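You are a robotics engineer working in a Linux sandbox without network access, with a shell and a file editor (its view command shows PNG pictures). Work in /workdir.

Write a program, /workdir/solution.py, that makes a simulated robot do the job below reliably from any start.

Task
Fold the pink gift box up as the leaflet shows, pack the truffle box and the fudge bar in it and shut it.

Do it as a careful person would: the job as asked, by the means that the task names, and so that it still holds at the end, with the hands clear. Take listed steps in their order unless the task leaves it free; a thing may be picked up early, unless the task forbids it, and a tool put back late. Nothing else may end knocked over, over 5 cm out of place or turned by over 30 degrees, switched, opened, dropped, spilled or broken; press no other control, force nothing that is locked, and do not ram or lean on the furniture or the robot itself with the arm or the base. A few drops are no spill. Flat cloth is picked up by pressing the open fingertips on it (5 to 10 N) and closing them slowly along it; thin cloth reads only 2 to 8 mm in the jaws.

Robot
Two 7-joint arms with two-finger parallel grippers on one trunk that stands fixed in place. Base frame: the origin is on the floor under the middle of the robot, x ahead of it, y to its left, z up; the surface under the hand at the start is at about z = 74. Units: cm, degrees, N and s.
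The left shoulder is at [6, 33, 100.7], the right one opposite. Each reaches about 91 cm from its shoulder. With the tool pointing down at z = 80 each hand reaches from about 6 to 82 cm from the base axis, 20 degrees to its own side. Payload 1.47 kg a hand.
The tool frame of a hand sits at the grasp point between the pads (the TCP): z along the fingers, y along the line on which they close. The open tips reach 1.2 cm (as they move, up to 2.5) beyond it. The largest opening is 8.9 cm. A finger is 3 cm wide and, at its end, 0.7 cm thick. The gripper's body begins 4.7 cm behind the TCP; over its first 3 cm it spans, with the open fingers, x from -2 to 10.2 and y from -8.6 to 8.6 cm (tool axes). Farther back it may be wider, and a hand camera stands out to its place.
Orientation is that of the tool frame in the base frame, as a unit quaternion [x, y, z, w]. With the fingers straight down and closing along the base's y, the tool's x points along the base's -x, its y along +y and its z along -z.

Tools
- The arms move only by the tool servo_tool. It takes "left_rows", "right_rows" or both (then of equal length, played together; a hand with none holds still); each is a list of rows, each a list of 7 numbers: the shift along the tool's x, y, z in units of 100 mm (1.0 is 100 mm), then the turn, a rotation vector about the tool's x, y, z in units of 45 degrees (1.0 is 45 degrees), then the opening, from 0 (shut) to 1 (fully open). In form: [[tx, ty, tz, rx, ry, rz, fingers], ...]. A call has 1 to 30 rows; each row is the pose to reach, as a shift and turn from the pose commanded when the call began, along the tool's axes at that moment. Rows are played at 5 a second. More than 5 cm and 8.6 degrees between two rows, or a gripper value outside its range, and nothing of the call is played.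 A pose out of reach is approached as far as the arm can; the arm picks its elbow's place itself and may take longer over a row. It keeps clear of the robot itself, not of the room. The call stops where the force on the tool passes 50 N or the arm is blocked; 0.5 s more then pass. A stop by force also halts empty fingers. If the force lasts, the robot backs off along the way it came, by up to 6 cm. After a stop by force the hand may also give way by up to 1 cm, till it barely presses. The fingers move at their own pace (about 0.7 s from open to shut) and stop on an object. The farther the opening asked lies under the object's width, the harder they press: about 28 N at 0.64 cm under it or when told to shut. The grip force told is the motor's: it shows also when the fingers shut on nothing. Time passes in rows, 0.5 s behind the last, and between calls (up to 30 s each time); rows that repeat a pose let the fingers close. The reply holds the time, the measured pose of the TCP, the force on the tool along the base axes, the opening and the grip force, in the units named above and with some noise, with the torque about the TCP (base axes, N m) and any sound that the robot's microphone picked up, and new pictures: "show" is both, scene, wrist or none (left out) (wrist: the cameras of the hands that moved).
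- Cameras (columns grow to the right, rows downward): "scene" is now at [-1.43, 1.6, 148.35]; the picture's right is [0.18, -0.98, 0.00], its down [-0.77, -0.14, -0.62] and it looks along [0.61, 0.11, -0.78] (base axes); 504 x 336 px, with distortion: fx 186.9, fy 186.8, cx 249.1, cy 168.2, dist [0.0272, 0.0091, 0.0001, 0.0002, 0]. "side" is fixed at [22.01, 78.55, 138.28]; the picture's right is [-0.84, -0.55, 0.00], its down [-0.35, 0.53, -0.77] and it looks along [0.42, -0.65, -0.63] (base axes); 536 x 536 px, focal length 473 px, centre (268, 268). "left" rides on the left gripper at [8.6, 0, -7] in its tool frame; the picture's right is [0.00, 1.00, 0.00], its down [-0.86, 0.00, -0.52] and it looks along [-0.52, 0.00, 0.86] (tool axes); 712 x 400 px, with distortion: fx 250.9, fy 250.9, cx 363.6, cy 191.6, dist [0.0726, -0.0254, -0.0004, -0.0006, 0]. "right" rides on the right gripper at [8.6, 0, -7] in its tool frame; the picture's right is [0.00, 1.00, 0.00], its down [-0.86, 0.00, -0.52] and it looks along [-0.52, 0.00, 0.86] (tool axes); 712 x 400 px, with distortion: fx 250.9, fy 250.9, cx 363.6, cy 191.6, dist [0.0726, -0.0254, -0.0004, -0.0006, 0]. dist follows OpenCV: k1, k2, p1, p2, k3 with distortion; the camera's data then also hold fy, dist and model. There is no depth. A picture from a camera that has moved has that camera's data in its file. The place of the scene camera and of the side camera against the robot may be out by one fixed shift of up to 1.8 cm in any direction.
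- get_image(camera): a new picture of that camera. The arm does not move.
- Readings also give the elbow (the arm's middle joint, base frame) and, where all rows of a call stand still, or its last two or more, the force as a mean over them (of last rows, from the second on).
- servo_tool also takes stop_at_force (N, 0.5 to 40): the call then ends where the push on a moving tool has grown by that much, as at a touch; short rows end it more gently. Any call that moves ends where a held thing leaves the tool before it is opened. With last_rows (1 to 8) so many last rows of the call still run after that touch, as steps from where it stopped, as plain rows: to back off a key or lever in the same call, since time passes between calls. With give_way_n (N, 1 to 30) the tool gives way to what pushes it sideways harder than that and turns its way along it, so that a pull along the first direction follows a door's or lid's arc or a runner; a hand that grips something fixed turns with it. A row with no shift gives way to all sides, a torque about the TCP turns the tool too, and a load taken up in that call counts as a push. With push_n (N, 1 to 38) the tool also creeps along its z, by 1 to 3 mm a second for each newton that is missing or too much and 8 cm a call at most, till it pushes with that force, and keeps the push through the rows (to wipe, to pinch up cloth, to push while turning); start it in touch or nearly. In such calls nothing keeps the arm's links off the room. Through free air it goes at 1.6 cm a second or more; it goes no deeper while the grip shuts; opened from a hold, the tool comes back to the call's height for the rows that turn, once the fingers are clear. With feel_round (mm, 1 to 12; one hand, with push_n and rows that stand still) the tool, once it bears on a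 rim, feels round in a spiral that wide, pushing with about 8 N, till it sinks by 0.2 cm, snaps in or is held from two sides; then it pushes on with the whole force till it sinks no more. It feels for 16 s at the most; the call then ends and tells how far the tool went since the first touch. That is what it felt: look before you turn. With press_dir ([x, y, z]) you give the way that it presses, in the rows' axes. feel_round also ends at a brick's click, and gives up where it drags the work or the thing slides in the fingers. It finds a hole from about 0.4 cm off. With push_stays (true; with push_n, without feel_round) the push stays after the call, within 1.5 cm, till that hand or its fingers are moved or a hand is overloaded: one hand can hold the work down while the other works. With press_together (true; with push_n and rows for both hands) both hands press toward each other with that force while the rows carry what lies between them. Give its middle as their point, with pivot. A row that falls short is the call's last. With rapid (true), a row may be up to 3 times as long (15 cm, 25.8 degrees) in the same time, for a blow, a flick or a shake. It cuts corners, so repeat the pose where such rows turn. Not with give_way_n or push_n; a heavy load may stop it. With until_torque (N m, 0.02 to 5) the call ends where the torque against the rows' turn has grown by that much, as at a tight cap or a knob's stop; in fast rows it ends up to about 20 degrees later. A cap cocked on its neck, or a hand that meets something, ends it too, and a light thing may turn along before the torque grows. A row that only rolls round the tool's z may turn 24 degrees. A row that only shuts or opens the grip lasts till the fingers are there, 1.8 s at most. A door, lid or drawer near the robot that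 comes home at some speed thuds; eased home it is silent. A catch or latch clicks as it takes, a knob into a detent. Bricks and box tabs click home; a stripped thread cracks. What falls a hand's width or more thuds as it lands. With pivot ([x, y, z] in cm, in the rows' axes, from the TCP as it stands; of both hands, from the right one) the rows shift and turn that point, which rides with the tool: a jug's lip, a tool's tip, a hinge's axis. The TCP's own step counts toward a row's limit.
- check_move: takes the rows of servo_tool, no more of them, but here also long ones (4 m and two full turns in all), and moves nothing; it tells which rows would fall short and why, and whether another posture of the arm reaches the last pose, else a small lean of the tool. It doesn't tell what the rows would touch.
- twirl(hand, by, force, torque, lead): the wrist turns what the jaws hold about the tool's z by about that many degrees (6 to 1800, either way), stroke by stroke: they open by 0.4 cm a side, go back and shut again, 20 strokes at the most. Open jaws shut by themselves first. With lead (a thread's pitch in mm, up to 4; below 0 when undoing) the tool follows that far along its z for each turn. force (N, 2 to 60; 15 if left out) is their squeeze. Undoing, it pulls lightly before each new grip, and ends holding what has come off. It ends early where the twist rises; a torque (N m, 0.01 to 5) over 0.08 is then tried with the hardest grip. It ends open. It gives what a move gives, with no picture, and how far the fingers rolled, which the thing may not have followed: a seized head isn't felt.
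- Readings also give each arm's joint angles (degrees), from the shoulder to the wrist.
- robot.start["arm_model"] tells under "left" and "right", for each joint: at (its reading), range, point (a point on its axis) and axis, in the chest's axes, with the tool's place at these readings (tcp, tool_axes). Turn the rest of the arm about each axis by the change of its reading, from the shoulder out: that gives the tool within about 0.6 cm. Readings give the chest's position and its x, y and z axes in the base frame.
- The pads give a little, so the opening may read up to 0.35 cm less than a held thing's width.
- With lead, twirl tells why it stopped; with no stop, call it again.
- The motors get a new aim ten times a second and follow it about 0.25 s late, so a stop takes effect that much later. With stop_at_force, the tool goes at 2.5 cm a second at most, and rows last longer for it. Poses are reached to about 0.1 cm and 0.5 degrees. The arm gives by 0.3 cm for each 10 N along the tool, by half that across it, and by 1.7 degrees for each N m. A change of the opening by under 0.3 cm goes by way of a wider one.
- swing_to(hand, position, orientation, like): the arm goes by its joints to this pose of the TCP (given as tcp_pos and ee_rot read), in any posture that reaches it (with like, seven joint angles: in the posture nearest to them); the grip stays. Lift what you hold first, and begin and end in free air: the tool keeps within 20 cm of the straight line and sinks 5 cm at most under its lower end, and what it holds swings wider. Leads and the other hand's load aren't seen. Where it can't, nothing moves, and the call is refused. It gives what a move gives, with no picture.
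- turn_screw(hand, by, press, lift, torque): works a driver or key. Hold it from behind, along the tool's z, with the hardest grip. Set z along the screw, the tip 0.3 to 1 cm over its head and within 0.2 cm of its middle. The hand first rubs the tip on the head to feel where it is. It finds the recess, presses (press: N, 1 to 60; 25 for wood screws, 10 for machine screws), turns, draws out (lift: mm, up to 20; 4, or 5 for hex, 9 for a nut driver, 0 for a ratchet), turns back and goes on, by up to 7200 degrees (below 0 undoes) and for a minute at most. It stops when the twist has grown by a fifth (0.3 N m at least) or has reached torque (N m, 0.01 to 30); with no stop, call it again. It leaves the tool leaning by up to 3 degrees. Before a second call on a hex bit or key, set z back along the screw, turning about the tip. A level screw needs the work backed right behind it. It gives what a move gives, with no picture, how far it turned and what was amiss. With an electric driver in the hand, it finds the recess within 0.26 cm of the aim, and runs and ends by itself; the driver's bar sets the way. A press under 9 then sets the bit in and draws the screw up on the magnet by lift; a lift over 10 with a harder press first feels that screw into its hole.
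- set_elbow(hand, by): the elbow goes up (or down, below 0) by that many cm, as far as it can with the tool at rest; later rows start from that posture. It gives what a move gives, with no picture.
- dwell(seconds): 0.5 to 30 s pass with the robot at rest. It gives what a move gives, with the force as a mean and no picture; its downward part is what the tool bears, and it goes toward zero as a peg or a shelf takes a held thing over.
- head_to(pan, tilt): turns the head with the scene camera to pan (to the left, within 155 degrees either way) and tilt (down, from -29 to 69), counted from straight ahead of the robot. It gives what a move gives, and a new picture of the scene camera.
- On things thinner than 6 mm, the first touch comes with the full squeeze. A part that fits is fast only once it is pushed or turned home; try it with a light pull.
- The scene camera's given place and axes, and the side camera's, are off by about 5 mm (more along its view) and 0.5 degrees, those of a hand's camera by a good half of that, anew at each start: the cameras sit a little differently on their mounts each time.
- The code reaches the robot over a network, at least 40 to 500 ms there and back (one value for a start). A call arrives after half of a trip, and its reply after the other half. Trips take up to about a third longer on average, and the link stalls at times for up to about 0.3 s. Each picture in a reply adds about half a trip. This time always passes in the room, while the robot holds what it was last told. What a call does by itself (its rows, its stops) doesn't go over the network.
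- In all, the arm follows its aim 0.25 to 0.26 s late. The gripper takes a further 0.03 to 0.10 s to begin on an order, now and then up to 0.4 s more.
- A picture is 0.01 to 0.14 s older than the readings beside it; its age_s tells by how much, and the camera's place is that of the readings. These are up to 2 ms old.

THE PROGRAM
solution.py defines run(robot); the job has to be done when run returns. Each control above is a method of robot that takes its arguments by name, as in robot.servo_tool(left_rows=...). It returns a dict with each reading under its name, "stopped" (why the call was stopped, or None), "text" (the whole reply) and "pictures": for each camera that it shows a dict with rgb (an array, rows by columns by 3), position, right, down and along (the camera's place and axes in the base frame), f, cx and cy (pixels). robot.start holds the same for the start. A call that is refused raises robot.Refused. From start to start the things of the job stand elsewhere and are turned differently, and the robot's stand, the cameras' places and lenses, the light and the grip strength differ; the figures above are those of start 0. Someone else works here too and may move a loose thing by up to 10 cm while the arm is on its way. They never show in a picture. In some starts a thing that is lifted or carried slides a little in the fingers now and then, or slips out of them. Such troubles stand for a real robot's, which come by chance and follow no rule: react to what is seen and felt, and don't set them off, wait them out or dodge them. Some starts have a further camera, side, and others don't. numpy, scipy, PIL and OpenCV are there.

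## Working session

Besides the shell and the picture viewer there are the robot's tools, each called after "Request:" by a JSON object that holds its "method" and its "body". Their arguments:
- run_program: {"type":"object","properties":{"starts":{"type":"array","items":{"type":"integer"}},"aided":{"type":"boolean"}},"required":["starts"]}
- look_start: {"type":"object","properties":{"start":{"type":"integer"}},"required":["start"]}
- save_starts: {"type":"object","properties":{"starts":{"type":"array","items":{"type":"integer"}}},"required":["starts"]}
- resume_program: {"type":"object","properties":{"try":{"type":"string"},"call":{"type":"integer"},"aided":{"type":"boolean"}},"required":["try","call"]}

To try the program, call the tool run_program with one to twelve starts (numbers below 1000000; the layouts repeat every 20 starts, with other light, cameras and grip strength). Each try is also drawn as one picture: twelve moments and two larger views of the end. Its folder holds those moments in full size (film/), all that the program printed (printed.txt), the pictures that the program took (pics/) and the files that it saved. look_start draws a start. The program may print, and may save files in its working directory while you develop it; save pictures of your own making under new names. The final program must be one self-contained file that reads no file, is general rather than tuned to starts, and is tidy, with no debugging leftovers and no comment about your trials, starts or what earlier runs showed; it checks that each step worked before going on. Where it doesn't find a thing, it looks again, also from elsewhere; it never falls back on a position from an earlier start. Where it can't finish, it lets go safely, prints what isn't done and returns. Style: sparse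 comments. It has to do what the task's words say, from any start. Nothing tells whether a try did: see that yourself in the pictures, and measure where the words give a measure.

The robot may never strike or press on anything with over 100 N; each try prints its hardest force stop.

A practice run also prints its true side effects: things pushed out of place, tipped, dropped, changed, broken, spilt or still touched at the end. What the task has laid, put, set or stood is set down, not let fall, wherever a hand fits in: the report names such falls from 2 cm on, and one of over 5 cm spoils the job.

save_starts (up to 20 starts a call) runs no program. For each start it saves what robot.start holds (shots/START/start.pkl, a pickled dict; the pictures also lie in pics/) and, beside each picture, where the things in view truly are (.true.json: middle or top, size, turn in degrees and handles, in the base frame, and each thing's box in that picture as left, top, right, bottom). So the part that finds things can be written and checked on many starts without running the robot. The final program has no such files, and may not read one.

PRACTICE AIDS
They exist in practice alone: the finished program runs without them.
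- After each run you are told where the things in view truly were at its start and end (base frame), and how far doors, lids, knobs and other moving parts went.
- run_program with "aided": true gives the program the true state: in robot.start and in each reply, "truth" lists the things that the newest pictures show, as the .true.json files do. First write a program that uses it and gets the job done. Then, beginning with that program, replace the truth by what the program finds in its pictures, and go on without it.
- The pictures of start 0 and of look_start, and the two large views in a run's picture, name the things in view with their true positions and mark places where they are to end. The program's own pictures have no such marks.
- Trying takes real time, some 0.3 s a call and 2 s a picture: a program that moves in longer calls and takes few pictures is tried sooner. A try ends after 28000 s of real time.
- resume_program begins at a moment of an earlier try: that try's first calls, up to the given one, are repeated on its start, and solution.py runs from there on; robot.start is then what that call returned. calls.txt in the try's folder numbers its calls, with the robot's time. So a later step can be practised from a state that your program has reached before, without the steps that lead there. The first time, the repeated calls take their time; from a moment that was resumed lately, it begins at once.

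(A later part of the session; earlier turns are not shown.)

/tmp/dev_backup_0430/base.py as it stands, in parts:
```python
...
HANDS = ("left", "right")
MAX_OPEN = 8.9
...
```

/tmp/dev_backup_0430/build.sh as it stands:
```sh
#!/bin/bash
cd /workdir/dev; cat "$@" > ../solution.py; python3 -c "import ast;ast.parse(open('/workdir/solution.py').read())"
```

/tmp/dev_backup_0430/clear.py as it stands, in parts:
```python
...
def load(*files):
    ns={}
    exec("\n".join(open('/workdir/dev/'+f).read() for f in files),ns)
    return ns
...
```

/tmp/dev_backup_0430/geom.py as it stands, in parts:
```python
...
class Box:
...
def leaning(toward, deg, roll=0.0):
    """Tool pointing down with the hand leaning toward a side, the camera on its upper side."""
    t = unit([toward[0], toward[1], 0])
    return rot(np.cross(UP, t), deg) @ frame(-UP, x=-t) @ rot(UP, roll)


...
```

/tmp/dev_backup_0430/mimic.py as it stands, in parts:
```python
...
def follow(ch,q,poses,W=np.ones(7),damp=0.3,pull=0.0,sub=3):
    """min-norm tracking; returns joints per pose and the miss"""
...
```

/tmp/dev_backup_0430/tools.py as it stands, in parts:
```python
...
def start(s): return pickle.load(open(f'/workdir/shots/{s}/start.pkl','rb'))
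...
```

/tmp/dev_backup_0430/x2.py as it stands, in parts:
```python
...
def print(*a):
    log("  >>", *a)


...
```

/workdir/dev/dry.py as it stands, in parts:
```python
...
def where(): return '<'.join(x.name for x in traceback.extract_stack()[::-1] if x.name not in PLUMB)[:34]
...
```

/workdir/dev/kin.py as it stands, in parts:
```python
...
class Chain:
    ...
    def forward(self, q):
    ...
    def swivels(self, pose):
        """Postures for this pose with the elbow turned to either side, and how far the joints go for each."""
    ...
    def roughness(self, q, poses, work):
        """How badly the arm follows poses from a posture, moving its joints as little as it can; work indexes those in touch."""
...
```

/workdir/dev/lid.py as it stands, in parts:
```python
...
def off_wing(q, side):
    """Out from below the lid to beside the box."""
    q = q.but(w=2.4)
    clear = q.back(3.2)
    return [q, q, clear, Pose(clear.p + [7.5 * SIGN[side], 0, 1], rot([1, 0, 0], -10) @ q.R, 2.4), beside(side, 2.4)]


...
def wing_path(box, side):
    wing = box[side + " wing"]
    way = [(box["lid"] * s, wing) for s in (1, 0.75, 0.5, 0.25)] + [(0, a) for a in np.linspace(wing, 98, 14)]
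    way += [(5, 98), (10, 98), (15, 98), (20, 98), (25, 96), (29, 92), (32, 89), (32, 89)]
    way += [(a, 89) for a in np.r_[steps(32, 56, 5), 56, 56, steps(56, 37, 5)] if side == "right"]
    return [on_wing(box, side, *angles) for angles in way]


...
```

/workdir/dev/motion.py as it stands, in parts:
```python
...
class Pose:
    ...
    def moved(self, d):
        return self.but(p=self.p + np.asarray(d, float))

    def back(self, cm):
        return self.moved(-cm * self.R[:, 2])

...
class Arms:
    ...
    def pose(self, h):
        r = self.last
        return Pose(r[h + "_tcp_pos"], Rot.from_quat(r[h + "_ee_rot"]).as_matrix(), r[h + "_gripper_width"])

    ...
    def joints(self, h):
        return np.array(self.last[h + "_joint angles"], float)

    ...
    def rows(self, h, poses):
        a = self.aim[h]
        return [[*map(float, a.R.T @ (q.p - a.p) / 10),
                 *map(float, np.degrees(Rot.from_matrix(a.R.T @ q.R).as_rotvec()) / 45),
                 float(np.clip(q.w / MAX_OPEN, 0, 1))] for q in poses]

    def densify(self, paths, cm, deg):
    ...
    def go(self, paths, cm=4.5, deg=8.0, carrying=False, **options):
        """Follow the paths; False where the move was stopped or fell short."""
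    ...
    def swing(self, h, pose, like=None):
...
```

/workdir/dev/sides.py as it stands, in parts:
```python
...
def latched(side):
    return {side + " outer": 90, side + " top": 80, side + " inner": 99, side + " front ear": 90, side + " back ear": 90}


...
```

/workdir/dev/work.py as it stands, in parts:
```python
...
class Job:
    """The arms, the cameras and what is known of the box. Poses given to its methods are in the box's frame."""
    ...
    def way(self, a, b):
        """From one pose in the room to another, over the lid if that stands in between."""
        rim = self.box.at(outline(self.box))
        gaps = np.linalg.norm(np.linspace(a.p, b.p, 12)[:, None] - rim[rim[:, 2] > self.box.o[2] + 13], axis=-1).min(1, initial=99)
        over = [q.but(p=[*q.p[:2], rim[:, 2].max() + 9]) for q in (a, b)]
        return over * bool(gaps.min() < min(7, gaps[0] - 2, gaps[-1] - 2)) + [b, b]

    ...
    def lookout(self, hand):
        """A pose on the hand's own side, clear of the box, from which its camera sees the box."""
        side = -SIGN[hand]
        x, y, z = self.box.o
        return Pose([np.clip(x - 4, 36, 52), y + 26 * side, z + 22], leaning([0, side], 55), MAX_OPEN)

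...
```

```bash
cd /workdir/dev; cat > t20.py <<'E'
from mimic import *
np.set_printoptions(precision=0,suppress=True,linewidth=200)
out,st=pickle.load(open('/workdir/runs/050_start7/probe.pkl','rb'))
CH={h:Chain(st,h) for h in HANDS}; data=pickle.load(open('/tmp/probe_q.pkl','rb'))
def pts(h,q):
    p,R,_,P=CH[h].forward(q); s=np.array([1,1 if h=='left' else -1,1])
    return np.array([P[2],P[3],P[4],P[6],p-17*R[:,2],p])*s
bad=[];good=[]
for h,Q,M,first,why in data:
    if 'body' in why:
        if M[:first].max()<0.3: bad.append((pts(h,Q[first-1]),np.degrees(Q[first-1]),h)); good+=[pts(h,q) for q in Q[max(0,first-5):first-1]]
    elif first is None and M.max()<0.3: good+=[pts(h,q) for q in Q[-10::3]]
pickle.dump((bad,good),open('/tmp/bg.pkl','wb'))
for b,q,h in sorted(bad,key=lambda b:b[0][2,1])[::2]: print(h[0],*b[1:5],'j4',round(q[3]))
E
python3 t20.py
```

```text
r [-15.  16. 113.] [  3. -11.  98.] [ 8.  0. 97.] [ 7. -1. 98.] j4 118
l [ 17.  16. 122.] [28. -6. 97.] [33.  5. 94.] [32.  4. 96.] j4 116
r [ 11.  26. 129.] [ 9.  8. 99.] [15. 19. 99.] [ 14.  17. 100.] j4 157
r [-13.  20. 119.] [ 8.  9. 94.] [12. 21. 93.] [11. 20. 94.] j4 159
r [ -7.  41. 126.] [  4.  13. 108.] [  9.  21. 101.] [  8.  21. 102.] j4 165
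l [-13.  27. 123.] [ 13.  14. 103.] [22. 16. 94.] [20. 17. 95.] j4 167
l [-20.  24. 112.] [ 14.  17. 108.] [ 26.  17. 104.] [ 25.  17. 106.] j4 170
l [-18.  32. 119.] [ 14.  19. 111.] [ 19.  26. 101.] [ 17.  26. 103.] j4 170
l [ -6.  36. 128.] [ 14.  20. 103.] [23. 18. 96.] [23. 18. 98.] j4 177
r [ -8.  43. 125.] [ 12.  21. 106.] [20. 24. 97.] [19. 24. 99.] j4 179
l [ 20.  51. 120.] [ 12.  21. 103.] [15. 22. 92.] [14. 21. 93.] j4 181
r [-15.  40. 120.] [ 12.  22. 109.] [ 21.  25. 102.] [ 20.  25. 103.] j4 177
r [-13.  47. 118.] [  9.  22. 108.] [ 19.  20. 101.] [ 18.  22. 102.] j4 181
r [-20.  41. 112.] [  9.  22. 108.] [ 20.  17. 105.] [ 19.  18. 107.] j4 181
l [-15.  35. 122.] [ 16.  23. 111.] [ 23.  24. 100.] [ 21.  25. 101.] j4 173
r [-21.  38. 112.] [ 11.  24. 110.] [ 21.  20. 103.] [ 20.  21. 105.] j4 180
r [-12.  33. 124.] [ 18.  25. 108.] [ 28.  25. 101.] [ 27.  26. 102.] j4 177
r [  6.  32. 130.] [19. 26. 99.] [30. 30. 94.] [29. 30. 96.] j4 177
r [ -2.  48. 125.] [ 17.  26. 105.] [20. 20. 95.] [19. 22. 95.] j4 181
l [ -8.  52. 119.] [ 14.  27. 109.] [20. 30. 99.] [ 19.  31. 100.] j4 181
r [ -5.  31. 128.] [ 20.  27. 104.] [29. 31. 96.] [28. 31. 98.] j4 176
l [-16.  34. 121.] [ 17.  28. 109.] [ 27.  26. 102.] [ 26.  27. 104.] j4 179
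r [-23.  29. 102.] [ 10.  29. 113.] [ 19.  26. 106.] [ 19.  27. 108.] j4 181
l [-14.  31. 122.] [ 17.  29. 108.] [ 28.  30. 101.] [ 27.  31. 103.] j4 180
r [-10.  31. 125.] [ 20.  30. 108.] [28. 28. 99.] [ 27.  29. 100.] j4 177
l [-17.  28. 118.] [ 17.  31. 110.] [ 27.  33. 105.] [ 26.  34. 106.] j4 180
l [ -6.  37. 127.] [ 19.  32. 104.] [23. 34. 93.] [22. 35. 94.] j4 180
l [-12.  31. 124.] [ 19.  32. 108.] [ 28.  32. 100.] [ 28.  33. 101.] j4 178
l [ -1.  35. 130.] [ 20.  33. 101.] [26. 30. 91.] [24. 32. 92.] j4 181
r [ -8.  26. 126.] [ 19.  34. 105.] [26. 37. 96.] [26. 38. 97.] j4 180
l [ -6.  41. 127.] [ 19.  35. 103.] [25. 32. 92.] [23. 33. 93.] j4 181
l [-13.  42. 122.] [ 18.  35. 107.] [26. 35. 97.] [24. 36. 98.] j4 180
l [ -5.  30. 128.] [ 20.  37. 104.] [27. 34. 95.] [26. 35. 96.] j4 179
r [ -1.  30. 129.] [ 20.  38. 103.] [27. 37. 92.] [25. 38. 93.] j4 178
```

```bash
cd /workdir/dev; cat > t21.py <<'E'
from mimic import *
np.set_printoptions(precision=1,suppress=True,linewidth=200)
bad,good=pickle.load(open('/tmp/bg.pkl','rb'))
S=np.array([6,33,100.7])
def line(b): return np.concatenate([np.linspace(b[0],b[1],3),np.linspace(b[1],b[2],12),np.linspace(b[2],b[3],3),np.linspace(b[3],b[5],3)])
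def own(b): return np.linalg.norm((line(b)[11:]-S)*np.where(line(b)[11:,2:]<100.7,[1,1,0],[1,1,1]),axis=1).min()
print('own bad',np.sort([own(b) for b,q,h in bad]),'\ngood',np.sort([own(b) for b in good])[:30])
B=[b for b,q,h in bad if own(b)>16.5]
for b in B: print(np.round(b[1:4]).tolist())
for x0 in (-6,-3,0,3,6):
    def d(b): return np.hypot(line(b)[:,0]-x0,line(b)[:,1]).min()
    print(x0,'bad',np.sort([d(b) for b in B]),'good',np.sort([d(b) for b in good])[:14])
E
python3 t21.py
```

```text
own bad [11.  11.2 11.2 11.2 11.2 11.2 11.3 11.3 11.3 11.3 11.4 11.4 11.5 11.5 11.5 11.5 11.6 11.6 11.6 11.7 11.8 11.9 12.1 12.2 12.2 12.2 12.3 12.3 12.4 12.4 12.4 12.5 12.5 12.6 12.6 12.6 12.6 12.6 12.7
 12.8 12.8 12.9 13.  13.  13.2 13.2 13.2 13.2 13.4 13.4 13.9 14.  14.1 14.4 14.5 14.5 15.  15.2 15.9 16.4 17.4 17.5 17.6 17.7 27.9 28.1 29.4 38.1] 
good [11.2 11.2 11.2 11.3 11.3 11.3 11.3 11.3 11.3 11.4 11.4 11.4 11.4 11.4 11.4 11.4 11.4 11.5 11.5 11.5 11.5 11.6 11.6 11.7 11.9 11.9 12.  12.  12.1 12.1]
[[-14.0, 17.0, 116.0], [2.0, -10.0, 101.0], [7.0, 1.0, 99.0]]
[[-13.0, 27.0, 123.0], [13.0, 14.0, 103.0], [22.0, 16.0, 94.0]]
[[-18.0, 31.0, 118.0], [4.0, 13.0, 98.0], [14.0, 12.0, 91.0]]
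[[-9.0, 31.0, 127.0], [12.0, 13.0, 104.0], [18.0, 16.0, 94.0]]
[[17.0, 16.0, 122.0], [28.0, -6.0, 97.0], [33.0, 5.0, 94.0]]
[[-15.0, 16.0, 113.0], [3.0, -11.0, 98.0], [8.0, 0.0, 97.0]]
[[-17.0, 32.0, 119.0], [4.0, 9.0, 104.0], [12.0, 16.0, 98.0]]
[[-15.0, 29.0, 122.0], [-2.0, 0.0, 106.0], [7.0, 5.0, 99.0]]
-6 bad [ 1.6  2.2  4.3 13.2 16.1 21.1 21.7 27.6] good [0.8 1.  1.4 1.7 1.9 2.3 2.4 2.6 2.8 2.9 3.1 3.2 3.3 3.3]
-3 bad [ 0.8  1.2  1.4 11.1 14.4 19.7 19.7 25. ] good [0.4 0.5 0.5 0.5 0.6 1.  1.1 1.2 1.4 1.5 1.6 1.7 1.7 1.7]
0 bad [ 1.6  3.2  3.6  9.4 13.2 17.7 18.4 22.3] good [0.4 0.6 0.6 0.7 0.8 0.8 1.1 1.1 1.1 1.2 1.2 1.4 1.4 1.4]
3 bad [ 2.6  4.5  5.4  8.6 12.7 15.9 17.  19.6] good [0.3 0.3 0.4 0.6 0.7 0.7 0.8 0.9 0.9 0.9 1.  1.  1.  1.1]
6 bad [ 1.8  2.4  4.2  8.8 12.7 14.5 15.7 16.9] good [0.2 0.2 0.2 0.4 0.5 0.6 0.8 0.9 1.  1.  1.  1.2 1.3 1.3]
```

```bash
cd /workdir/dev; cat > t22.py <<'E'
from mimic import *
ns=load('base.py','kin.py','motion.py','geom.py','eyes.py','table.py','work.py','walls.py','sides.py','pack.py','lid.py'); globals().update(ns)
np.set_printoptions(precision=0,suppress=True,linewidth=200)
class R: start=start(3)
job=Job(R)
for pos in ((50,13,74,-79),(53,13,74,-75),(53,10,74,-70)):
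    job.box=Box(*pos,dict(front=90,back=88,**latched('left'),**latched('right')))
    for h in HANDS:
        ch=job.arms.chain[h]; look=job.lookout(h); job.arms.aim[h]=look
        path=wing_path(job.box,h); path+=off_wing(path[-1],h); way=[job.box.pose(q) for q in (path[0].back(5),*path,path[-1].back(5))]
        counts=[len(job.arms.densify({h:p},4.8,8.4)[h]) for p in (way[:1],way)]; poses=job.arms.densify({h:way},4.8,8.4)[h]
        print(pos,h)
        for far,q in sorted(ch.swivels(look),key=lambda f:f[1][0])[::2]:
            Q,M=follow(ch,q,poses); P=np.array([ch.forward(x)[3] for x in Q]); i=P[:,4,0].argmin()
            print('  ',np.degrees(q[:3]),'r %.0f'%ch.roughness(q,poses,range(*counts)),'step %.0f'%np.degrees(np.abs(np.diff(Q[counts[0]:],axis=0)).max()),'j4 %.0f'%np.degrees(Q[:,3].min()),'elbow',P[i,3],'P4',P[i,4],np.degrees(Q[i]))
E
python3 t22.py
```

```text
(50, 13, 74, -79) left
   [-104.   33.   81.] r 380 step 53 j4 109 elbow [ -2.  20. 127.] P4 [ 22.  13. 102.] [-37. -29.  86. 158.  96. -14. -34.]
   [-92.  17.  63.] r 438 step 53 j4 109 elbow [  2.  24. 129.] P4 [ 22.  14. 102.] [-34. -18.  84. 158.  89. -24. -31.]
   [-70.  11.  39.] r 6 step 17 j4 116 elbow [ -6.  20. 125.] P4 [ 20.  20. 101.] [-31. -37.  75. 169.  41.  -8.  18.]
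   [-47.   9.  14.] r 10 step 20 j4 116 elbow [ -6.  25. 127.] P4 [ 21.  27. 105.] [-20. -36.  41. 174. -12.  -3.  45.]
   [-23.   9. -11.] r 37 step 29 j4 116 elbow [ -6.  34. 128.] P4 [ 23.  33. 109.] [  4. -34.  -2. 170. -55.  11.  63.]
   [ -0.  11. -35.] r 24 step 27 j4 116 elbow [ -6.  36. 128.] P4 [ 24.  33. 109.] [ 10. -33.  -9. 169. -62.  13.  68.]
   [ 21.  17. -60.] r 14 step 22 j4 115 elbow [ -5.  41. 127.] P4 [ 25.  33. 110.] [ 27. -36. -25. 167. -74.  22.  76.]
   [ 34.  32. -80.] r 16 step 9 j4 111 elbow [-13.  11.  95.] P4 [ 21.  16. 101.] [142. 102. -91. 163. 102.  54. -13.]
(50, 13, 74, -79) right
   [-78. -21.  75.] r 14 step 10 j4 74 elbow [-11. -10.  92.] P4 [22.  1. 85.] [ -43. -104.  110.  126.  137.   12.  -26.]
   [-57.  -9.  58.] r 67 step 36 j4 78 elbow [ 16. -21. 126.] P4 [27. -4. 98.] [  48.   20.    6.  137. -129.   57.  159.]
   [-32.  -6.  35.] r 69 step 36 j4 78 elbow [ 14. -20. 126.] P4 [27. -4. 98.] [  59.   20.   -5.  136. -128.   54.  161.]
   [-7. -5. 11.] r 75 step 37 j4 78 elbow [ 11. -18. 126.] P4 [27. -3. 98.] [  82.   23.  -29.  135. -127.   48.  166.]
   [ 17.  -5. -13.] r 30 step 20 j4 77 elbow [ -8.  -7. 101.] P4 [26. -9. 92.] [127.  86. -73. 144.  -1. -28.  94.]
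   [ 42.  -6. -37.] r 8 step 15 j4 76 elbow [ -1.  -6. 111.] P4 [23. -7. 86.] [113.  64. -51. 139.  45. -38.  37.]
   [ 66. -10. -60.] r 197 step 44 j4 66 elbow [-10.  -8.  97.] P4 [22.  3. 86.] [132.  95. -70. 123. 151.   6. -48.]
   [ 84. -23. -75.] r 313 step 19 j4 78 elbow [ 26. -30. 123.] P4 [27. -6. 97.] [ 175.  -36. -121.  140. -138.   77.  142.]
(53, 13, 74, -75) left
   [-98.  42.  80.] r 5 step 16 j4 113 elbow [ -4.  17. 123.] P4 [ 23.  17. 101.] [-42. -40.  86. 162.  52.  -4.  12.]
   [-87.  25.  63.] r 5 step 16 j4 113 elbow [ -4.  21. 126.] P4 [ 23.  22. 104.] [-32. -35.  63. 167.  26.  -1.  23.]
   [-68.  16.  40.] r 10 step 21 j4 113 elbow [ -4.  27. 128.] P4 [ 24.  29. 107.] [-17. -32.  29. 169. -18.   5.  44.]
   [-45.  14.  15.] r 41 step 33 j4 113 elbow [ -3.  31. 129.] P4 [ 25.  31. 109.] [ -5. -29.  10. 166. -50.  10.  67.]
   [-22.  13. -10.] r 20 step 25 j4 113 elbow [ -3.  33. 129.] P4 [ 26.  31. 109.] [  4. -28.   1. 165. -59.  13.  74.]
   [ -0.  16. -35.] r 13 step 20 j4 112 elbow [ -2.  38. 129.] P4 [ 27.  32. 110.] [ 23. -28. -17. 163. -71.  21.  82.]
   [ 20.  23. -59.] r 14 step 18 j4 112 elbow [ -5.  16. 122.] P4 [ 23.  15. 101.] [136.  42. -91. 159.  67.  -1.   1.]
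   [ 31.  40. -79.] r 18 step 9 j4 108 elbow [-10.   9.  93.] P4 [ 24.  14. 101.] [135. 106. -91. 157. 101.  57.  -9.]
(53, 13, 74, -75) right
   [-80.   6.  85.] r 153 step 48 j4 59 elbow [ 16. -21. 126.] P4 [31. -5. 98.] [  51.   22.   -4.  133. -139.   51.  163.]
   [-57.   2.  61.] r 158 step 49 j4 59 elbow [ 16. -20. 126.] P4 [31. -5. 98.] [  55.   22.   -7.  132. -139.   50.  164.]
   [-33.   1.  37.] r 188 step 53 j4 59 elbow [ 14. -19. 126.] P4 [31. -5. 98.] [  68.   24.  -21.  132. -139.   47.  168.]
   [-9.  1. 12.] r 39 step 41 j4 59 elbow [-3. -5. 99.] P4 [ 31. -11.  92.] [118.  90. -76. 140.  -7. -38.  98.]
   [ 15.   1. -12.] r 18 step 17 j4 58 elbow [  2.  -5. 109.] P4 [ 29. -10.  87.] [107.  67. -56. 138.  26. -43.  51.]
   [ 40.   1. -36.] r 8 step 15 j4 57 elbow [  8. -16. 125.] P4 [27. -4. 98.] [ 96.  28. -44. 136.  49. -24.  -6.]
   [ 64.   2. -61.] r 30 step 18 j4 56 elbow [-7. -7. 96.] P4 [26.  2. 88.] [127.  96. -73. 122. 162.  14. -62.]
   [ 85.   7. -84.] r 15 step 12 j4 55 elbow [-8. -8. 93.] P4 [25.  1. 87.] [129. 102. -74. 123. 156.  16. -50.]
(53, 10, 74, -70) left
   [-97.  36.  80.] r 4 step 11 j4 118 elbow [ -9.  15. 119.] P4 [ 22.  16. 104.] [-37. -54.  81. 160.  55.  17.  15.]
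   [-85.  20.  63.] r 3 step 11 j4 118 elbow [ -9.  18. 121.] P4 [ 22.  19. 106.] [-32. -50.  68. 164.  48.  19.  12.]
   [-65.  13.  39.] r 17 step 24 j4 118 elbow [  4.  50. 125.] P4 [ 27.  27. 111.] [-108.   42.  132.  160.  -83.   55.  100.]
   [-42.  11.  15.] r 12 step 18 j4 118 elbow [ -5.  31. 128.] P4 [ 25.  26. 110.] [ -2. -30.  21. 165. -43.  18.  76.]
   [-19.  11. -10.] r 9 step 18 j4 118 elbow [ -3.  34. 129.] P4 [ 25.  26. 110.] [ 10. -28.   8. 163. -55.  22.  84.]
   [  4.  13. -35.] r 8 step 15 j4 118 elbow [ -2.  38. 129.] P4 [ 26.  27. 111.] [ 29. -28. -11. 162. -66.  30.  91.]
   [ 25.  19. -60.] r 7 step 13 j4 117 elbow [  1.  44. 128.] P4 [ 27.  27. 111.] [ 54. -33. -33. 161. -75.  42.  97.]
   [ 37.  35. -80.] r 18 step 9 j4 113 elbow [-11.   9.  94.] P4 [ 23.  13. 104.] [135. 104. -97. 157.  90.  63.  -2.]
(53, 10, 74, -70) right
   [-84.   6.  85.] r 254 step 81 j4 53 elbow [ 17. -24. 127.] P4 [ 33. -10.  98.] [  39.   19.    3.  137. -153.   51.  167.]
   [-62.   1.  61.] r 136 step 85 j4 53 elbow [ 17. -23. 127.] P4 [33. -9. 98.] [  42.   19.   -1.  137. -153.   50.  168.]
   [-38.   1.  37.] r 120 step 40 j4 28 elbow [ 16. -22. 127.] P4 [33. -9. 98.] [  53.   20.  -11.  136. -153.   48.  172.]
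   [-13.   1.  12.] r 432 step 59 j4 53 elbow [  3.  -4. 105.] P4 [ 32. -16.  89.] [106.  78. -66. 142.   7. -53.  72.]
   [ 11.   1. -12.] r 30 step 36 j4 53 elbow [ 11.  -7. 114.] P4 [ 30. -14.  85.] [ 87.  55. -44. 140.  21. -60.  35.]
   [ 35.   1. -36.] r 24 step 26 j4 52 elbow [ 13. -21. 127.] P4 [28. -8. 98.] [ 65.  18. -17. 142.  37. -32. -11.]
   [ 59.   2. -61.] r 32 step 19 j4 50 elbow [-7. -6. 97.] P4 [27. -2. 90.] [126.  94. -74. 130. 173.  26. -77.]
   [ 81.   7. -84.] r 15 step 14 j4 50 elbow [-7. -7. 96.] P4 [27. -2. 89.] [127.  97. -74. 130. 171.  27. -72.]
```

```bash
cd /workdir/dev; cat > x4.py <<'E'


def run(robot):
    arms, h = Arms(robot), "left"
    arms.swing("right", Pose([50, -42, 98], leaning([0, -1], 30), MAX_OPEN))
    for q in ((-50, -41, 72, 165, -33, -11, 80), (-54, -31, 99, 160, 66, -15, -1)):
        q = np.radians(q)
        pose = Pose(*arms.chain[h].forward(q)[:2], 2.4)
        arms.swing(h, pose.moved([0, 0, 0]), q)
        print("at", arms.joints(h), arms.last["left_elbow"])
        for d in ((0, 0, 0), (-2, 0, 0), (0, -3, 0), (0, 3, 0)):
            print(d, robot.check_move(left_rows=arms.rows(h, [pose.moved(d).back(k) for k in np.arange(0.5, 12, 0.5)]))["text"][:140])
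        print(arms.go({h: [pose.back(3.2)] * 2}), arms.joints(h), arms.last["left_elbow"])
        r = arms.last = robot.set_elbow(hand=h, by=8)
        print("elbow", arms.joints(h), r["left_elbow"], r["stopped"], np.round(arms.pose(h).p - arms.aim[h].p, 1), r["text"][-200:])
        print(arms.go({h: [pose.back(3.2)] * 2}), arms.joints(h), arms.last["left_elbow"])
        print(robot.check_move(left_rows=arms.rows(h, [pose.back(k) for k in np.arange(3.5, 12, 0.5)]))["text"][:140])
        arms.go({h: [pose.back(3.2).moved([10, 10, 5])] * 2})
E
./build.sh base.py kin.py motion.py geom.py x4.py
```

```text
(no output)
```

Request:
{"method": "run_program", "body": {"starts": [3], "aided": true}}

```text
start 3: the program ran to its end; ended at 28 s after 25 calls; force stops 0; side effects: none; picture: runs/051_start3/film.png
truly, at the start (base frame, cm): pink gift box middle [54.6, 8.3, 74.1], turned -74.0 degrees; truffle box middle [62.2, -25.9, 76.1], turned -57.0 degrees; pink gift box inside top [55.0, 8.4, 74.3], turned -74.0 degrees; fudge bar middle [71.0, -19.3, 76.1], turned -50.0 degrees; pink gift box left outer wall middle [50.8, 21.8, 74.1], turned to 0.0 degrees (shut 90.0, open 0.0); pink gift box left back ear middle [60.3, 23.9, 74.1], turned to 0.0 degrees (shut 90.0, open 0.0); pink gift box left wall top middle [49.9, 25.1, 74.1], turned to 0.0 degrees (shut 90.0, open 0.0); pink gift box left inner wall middle [48.9, 28.4, 74.1], turned to 0.0 degrees (shut 90.0, open 0.0); pink gift box back wall middle [64.1, 11.0, 74.1], turned to -0.0 degrees (shut 90.0, open 0.0); pink gift box left front ear middle [41.6, 18.6, 74.1], turned to -0.0 degrees (shut 90.0, open 0.0); pink gift box left lid wing middle [70.2, 25.2, 74.1], turned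 to 0.0 degrees (shut 90.0, open 0.0); pink gift box front wall middle [45.2, 5.6, 74.1], turned to 0.0 degrees (shut 90.0, open 0.0); pink gift box lid middle [73.3, 13.6, 74.1], turned to 0.0 degrees (shut 90.0, open 0.0); pink gift box right back ear middle [67.6, -2.0, 74.1], turned to 0.0 degrees (shut 90.0, open 0.0); pink gift box right outer wall middle [58.4, -5.2, 74.1], turned to 0.0 degrees (shut 90.0, open 0.0); pink gift box tuck flap middle [82.3, 16.1, 74.1], turned to -0.0 degrees (shut 90.0, open 0.0)
truly, at the end (base frame, cm): pink gift box middle [54.6, 8.3, 74.1], turned -74.0 degrees; truffle box middle [62.2, -25.9, 76.1], turned -57.0 degrees; pink gift box inside top [55.0, 8.4, 74.3], turned -74.0 degrees; fudge bar middle [71.0, -19.3, 76.1], turned -50.0 degrees; pink gift box left inner wall middle [48.9, 28.4, 74.1], turned to 0.0 degrees (shut 90.0, open 0.0); pink gift box left wall top middle [49.9, 25.1, 74.1], turned to 0.0 degrees (shut 90.0, open 0.0); pink gift box left back ear middle [60.3, 23.9, 74.1], turned to 0.0 degrees (shut 90.0, open 0.0); pink gift box left outer wall middle [50.8, 21.8, 74.1], turned to 0.0 degrees (shut 90.0, open 0.0); pink gift box left lid wing middle [70.2, 25.2, 74.1], turned to 0.0 degrees (shut 90.0, open 0.0); pink gift box left front ear middle [41.6, 18.6, 74.1], turned to -0.0 degrees (shut 90.0, open 0.0); pink gift box back wall middle [64.1, 11.0, 74.1], turned to -0.0 degrees (shut 90.0, open 0.0); pink gift box lid middle [73.3, 13.6, 74.1], turned to 0.0 degrees (shut 90.0, open 0.0); marble slab middle [66.6, -22.6, 74.6], turned -53.0 degrees; pink gift box front wall middle [45.2, 5.6, 74.1], turned to 0.0 degrees (shut 90.0, open 0.0); pink gift box tuck flap middle [82.3, 16.1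, 74.1], turned to -0.0 degrees (shut 90.0, open 0.0); pink gift box right inner wall middle [60.3, -11.8, 74.1], turned to 0.0 degrees (shut 90.0, open 0.0)
truly, parts that move: pink gift box left outer wall turns from 90 (shut) to 0 (open) degrees: 0 at the start, 0 to 0 on the way, 0 at the end; pink gift box left back ear turns from 90 (shut) to 0 (open) degrees: 0 at the start, 0 to 0 on the way, 0 at the end; pink gift box left wall top turns from 90 (shut) to 0 (open) degrees: 0 at the start, 0 to 0 on the way, 0 at the end; pink gift box left inner wall turns from 90 (shut) to 0 (open) degrees: 0 at the start, 0 to 0 on the way, 0 at the end; pink gift box back wall turns from 90 (shut) to 0 (open) degrees: -0 at the start, -0 to -0 on the way, -0 at the end; pink gift box left front ear turns from 90 (shut) to 0 (open) degrees: -0 at the start, -0 to -0 on the way, -0 at the end; pink gift box left lid wing turns from 90 (shut) to 0 (open) degrees: 0 at the start, 0 to 0 on the way, 0 at the end; pink gift box front wall turns from 90 (shut) to 0 (open) degrees: 0 at the start, 0 to 0 on the way, 0 at the end
at [-49.  -40.   74.6 166.4 -18.8 -11.4  68.5] [-1.79, 16.27, 124.0]
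(0, 0, 0) every row is in reach
(-2, 0, 0) every row is in reach
(0, -3, 0) every row is in reach
(0, 3, 0) every row is in reach
True [-32.4 -41.2  61.6 169.2 -18.   -3.2  66.8] [-6.32, 19.95, 124.26]
elbow [-12.8 -26.5  33.1 160.7 -82.8  13.4 114.8] [-2.13, 28.39, 128.9] None [0.1 0.1 0. ] 1.6, 27.5, 79.1, -123.9]
right_elbow: [12.68, -36.33, 129.75]
chest position: [-0.01, 0.02, 100.71]
chest axes: [[1.0, 0.0, 0.0], [0.0, 1.0, -0.0001], [0.0, 0.0001, 1.0]]
head pan, tilt: [-12.1, 57.7]
True [-12.9 -26.5  33.2 160.8 -82.6  13.4 114.8] [-2.37, 28.27, 128.86]
every row is in reach
at [   5.8  -13.6   13.8  156.  -100.8   23.8  127.4] [4.13, 32.19, 130.52]
(0, 0, 0) every row is in reach
(-2, 0, 0) every row is in reach
(0, -3, 0) every row is in reach
(0, 3, 0) every row is in reach
True [  7.6 -22.6  14.5 160.7 -88.3  22.8 116.9] [-0.84, 32.75, 129.75]
elbow [  7.6 -22.5  14.5 160.7 -88.4  22.8 117. ] [-0.84, 32.75, 129.75] None [0.1 0.1 0.1] 1.6, 111.7, 27.5, 79.1, -123.9]
right_elbow: [12.68, -36.33, 129.75]
chest position: [-0.01, 0.01, 100.71]
chest axes: [[1.0, 0.0, 0.0], [0.0, 1.0, 0.0], [0.0, 0.0, 1.0]]
head pan, tilt: [-12.1, 57.7]
True [  7.6 -22.5  14.5 160.7 -88.4  22.8 117. ] [-0.84, 32.75, 129.75]
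every row is in reach
```

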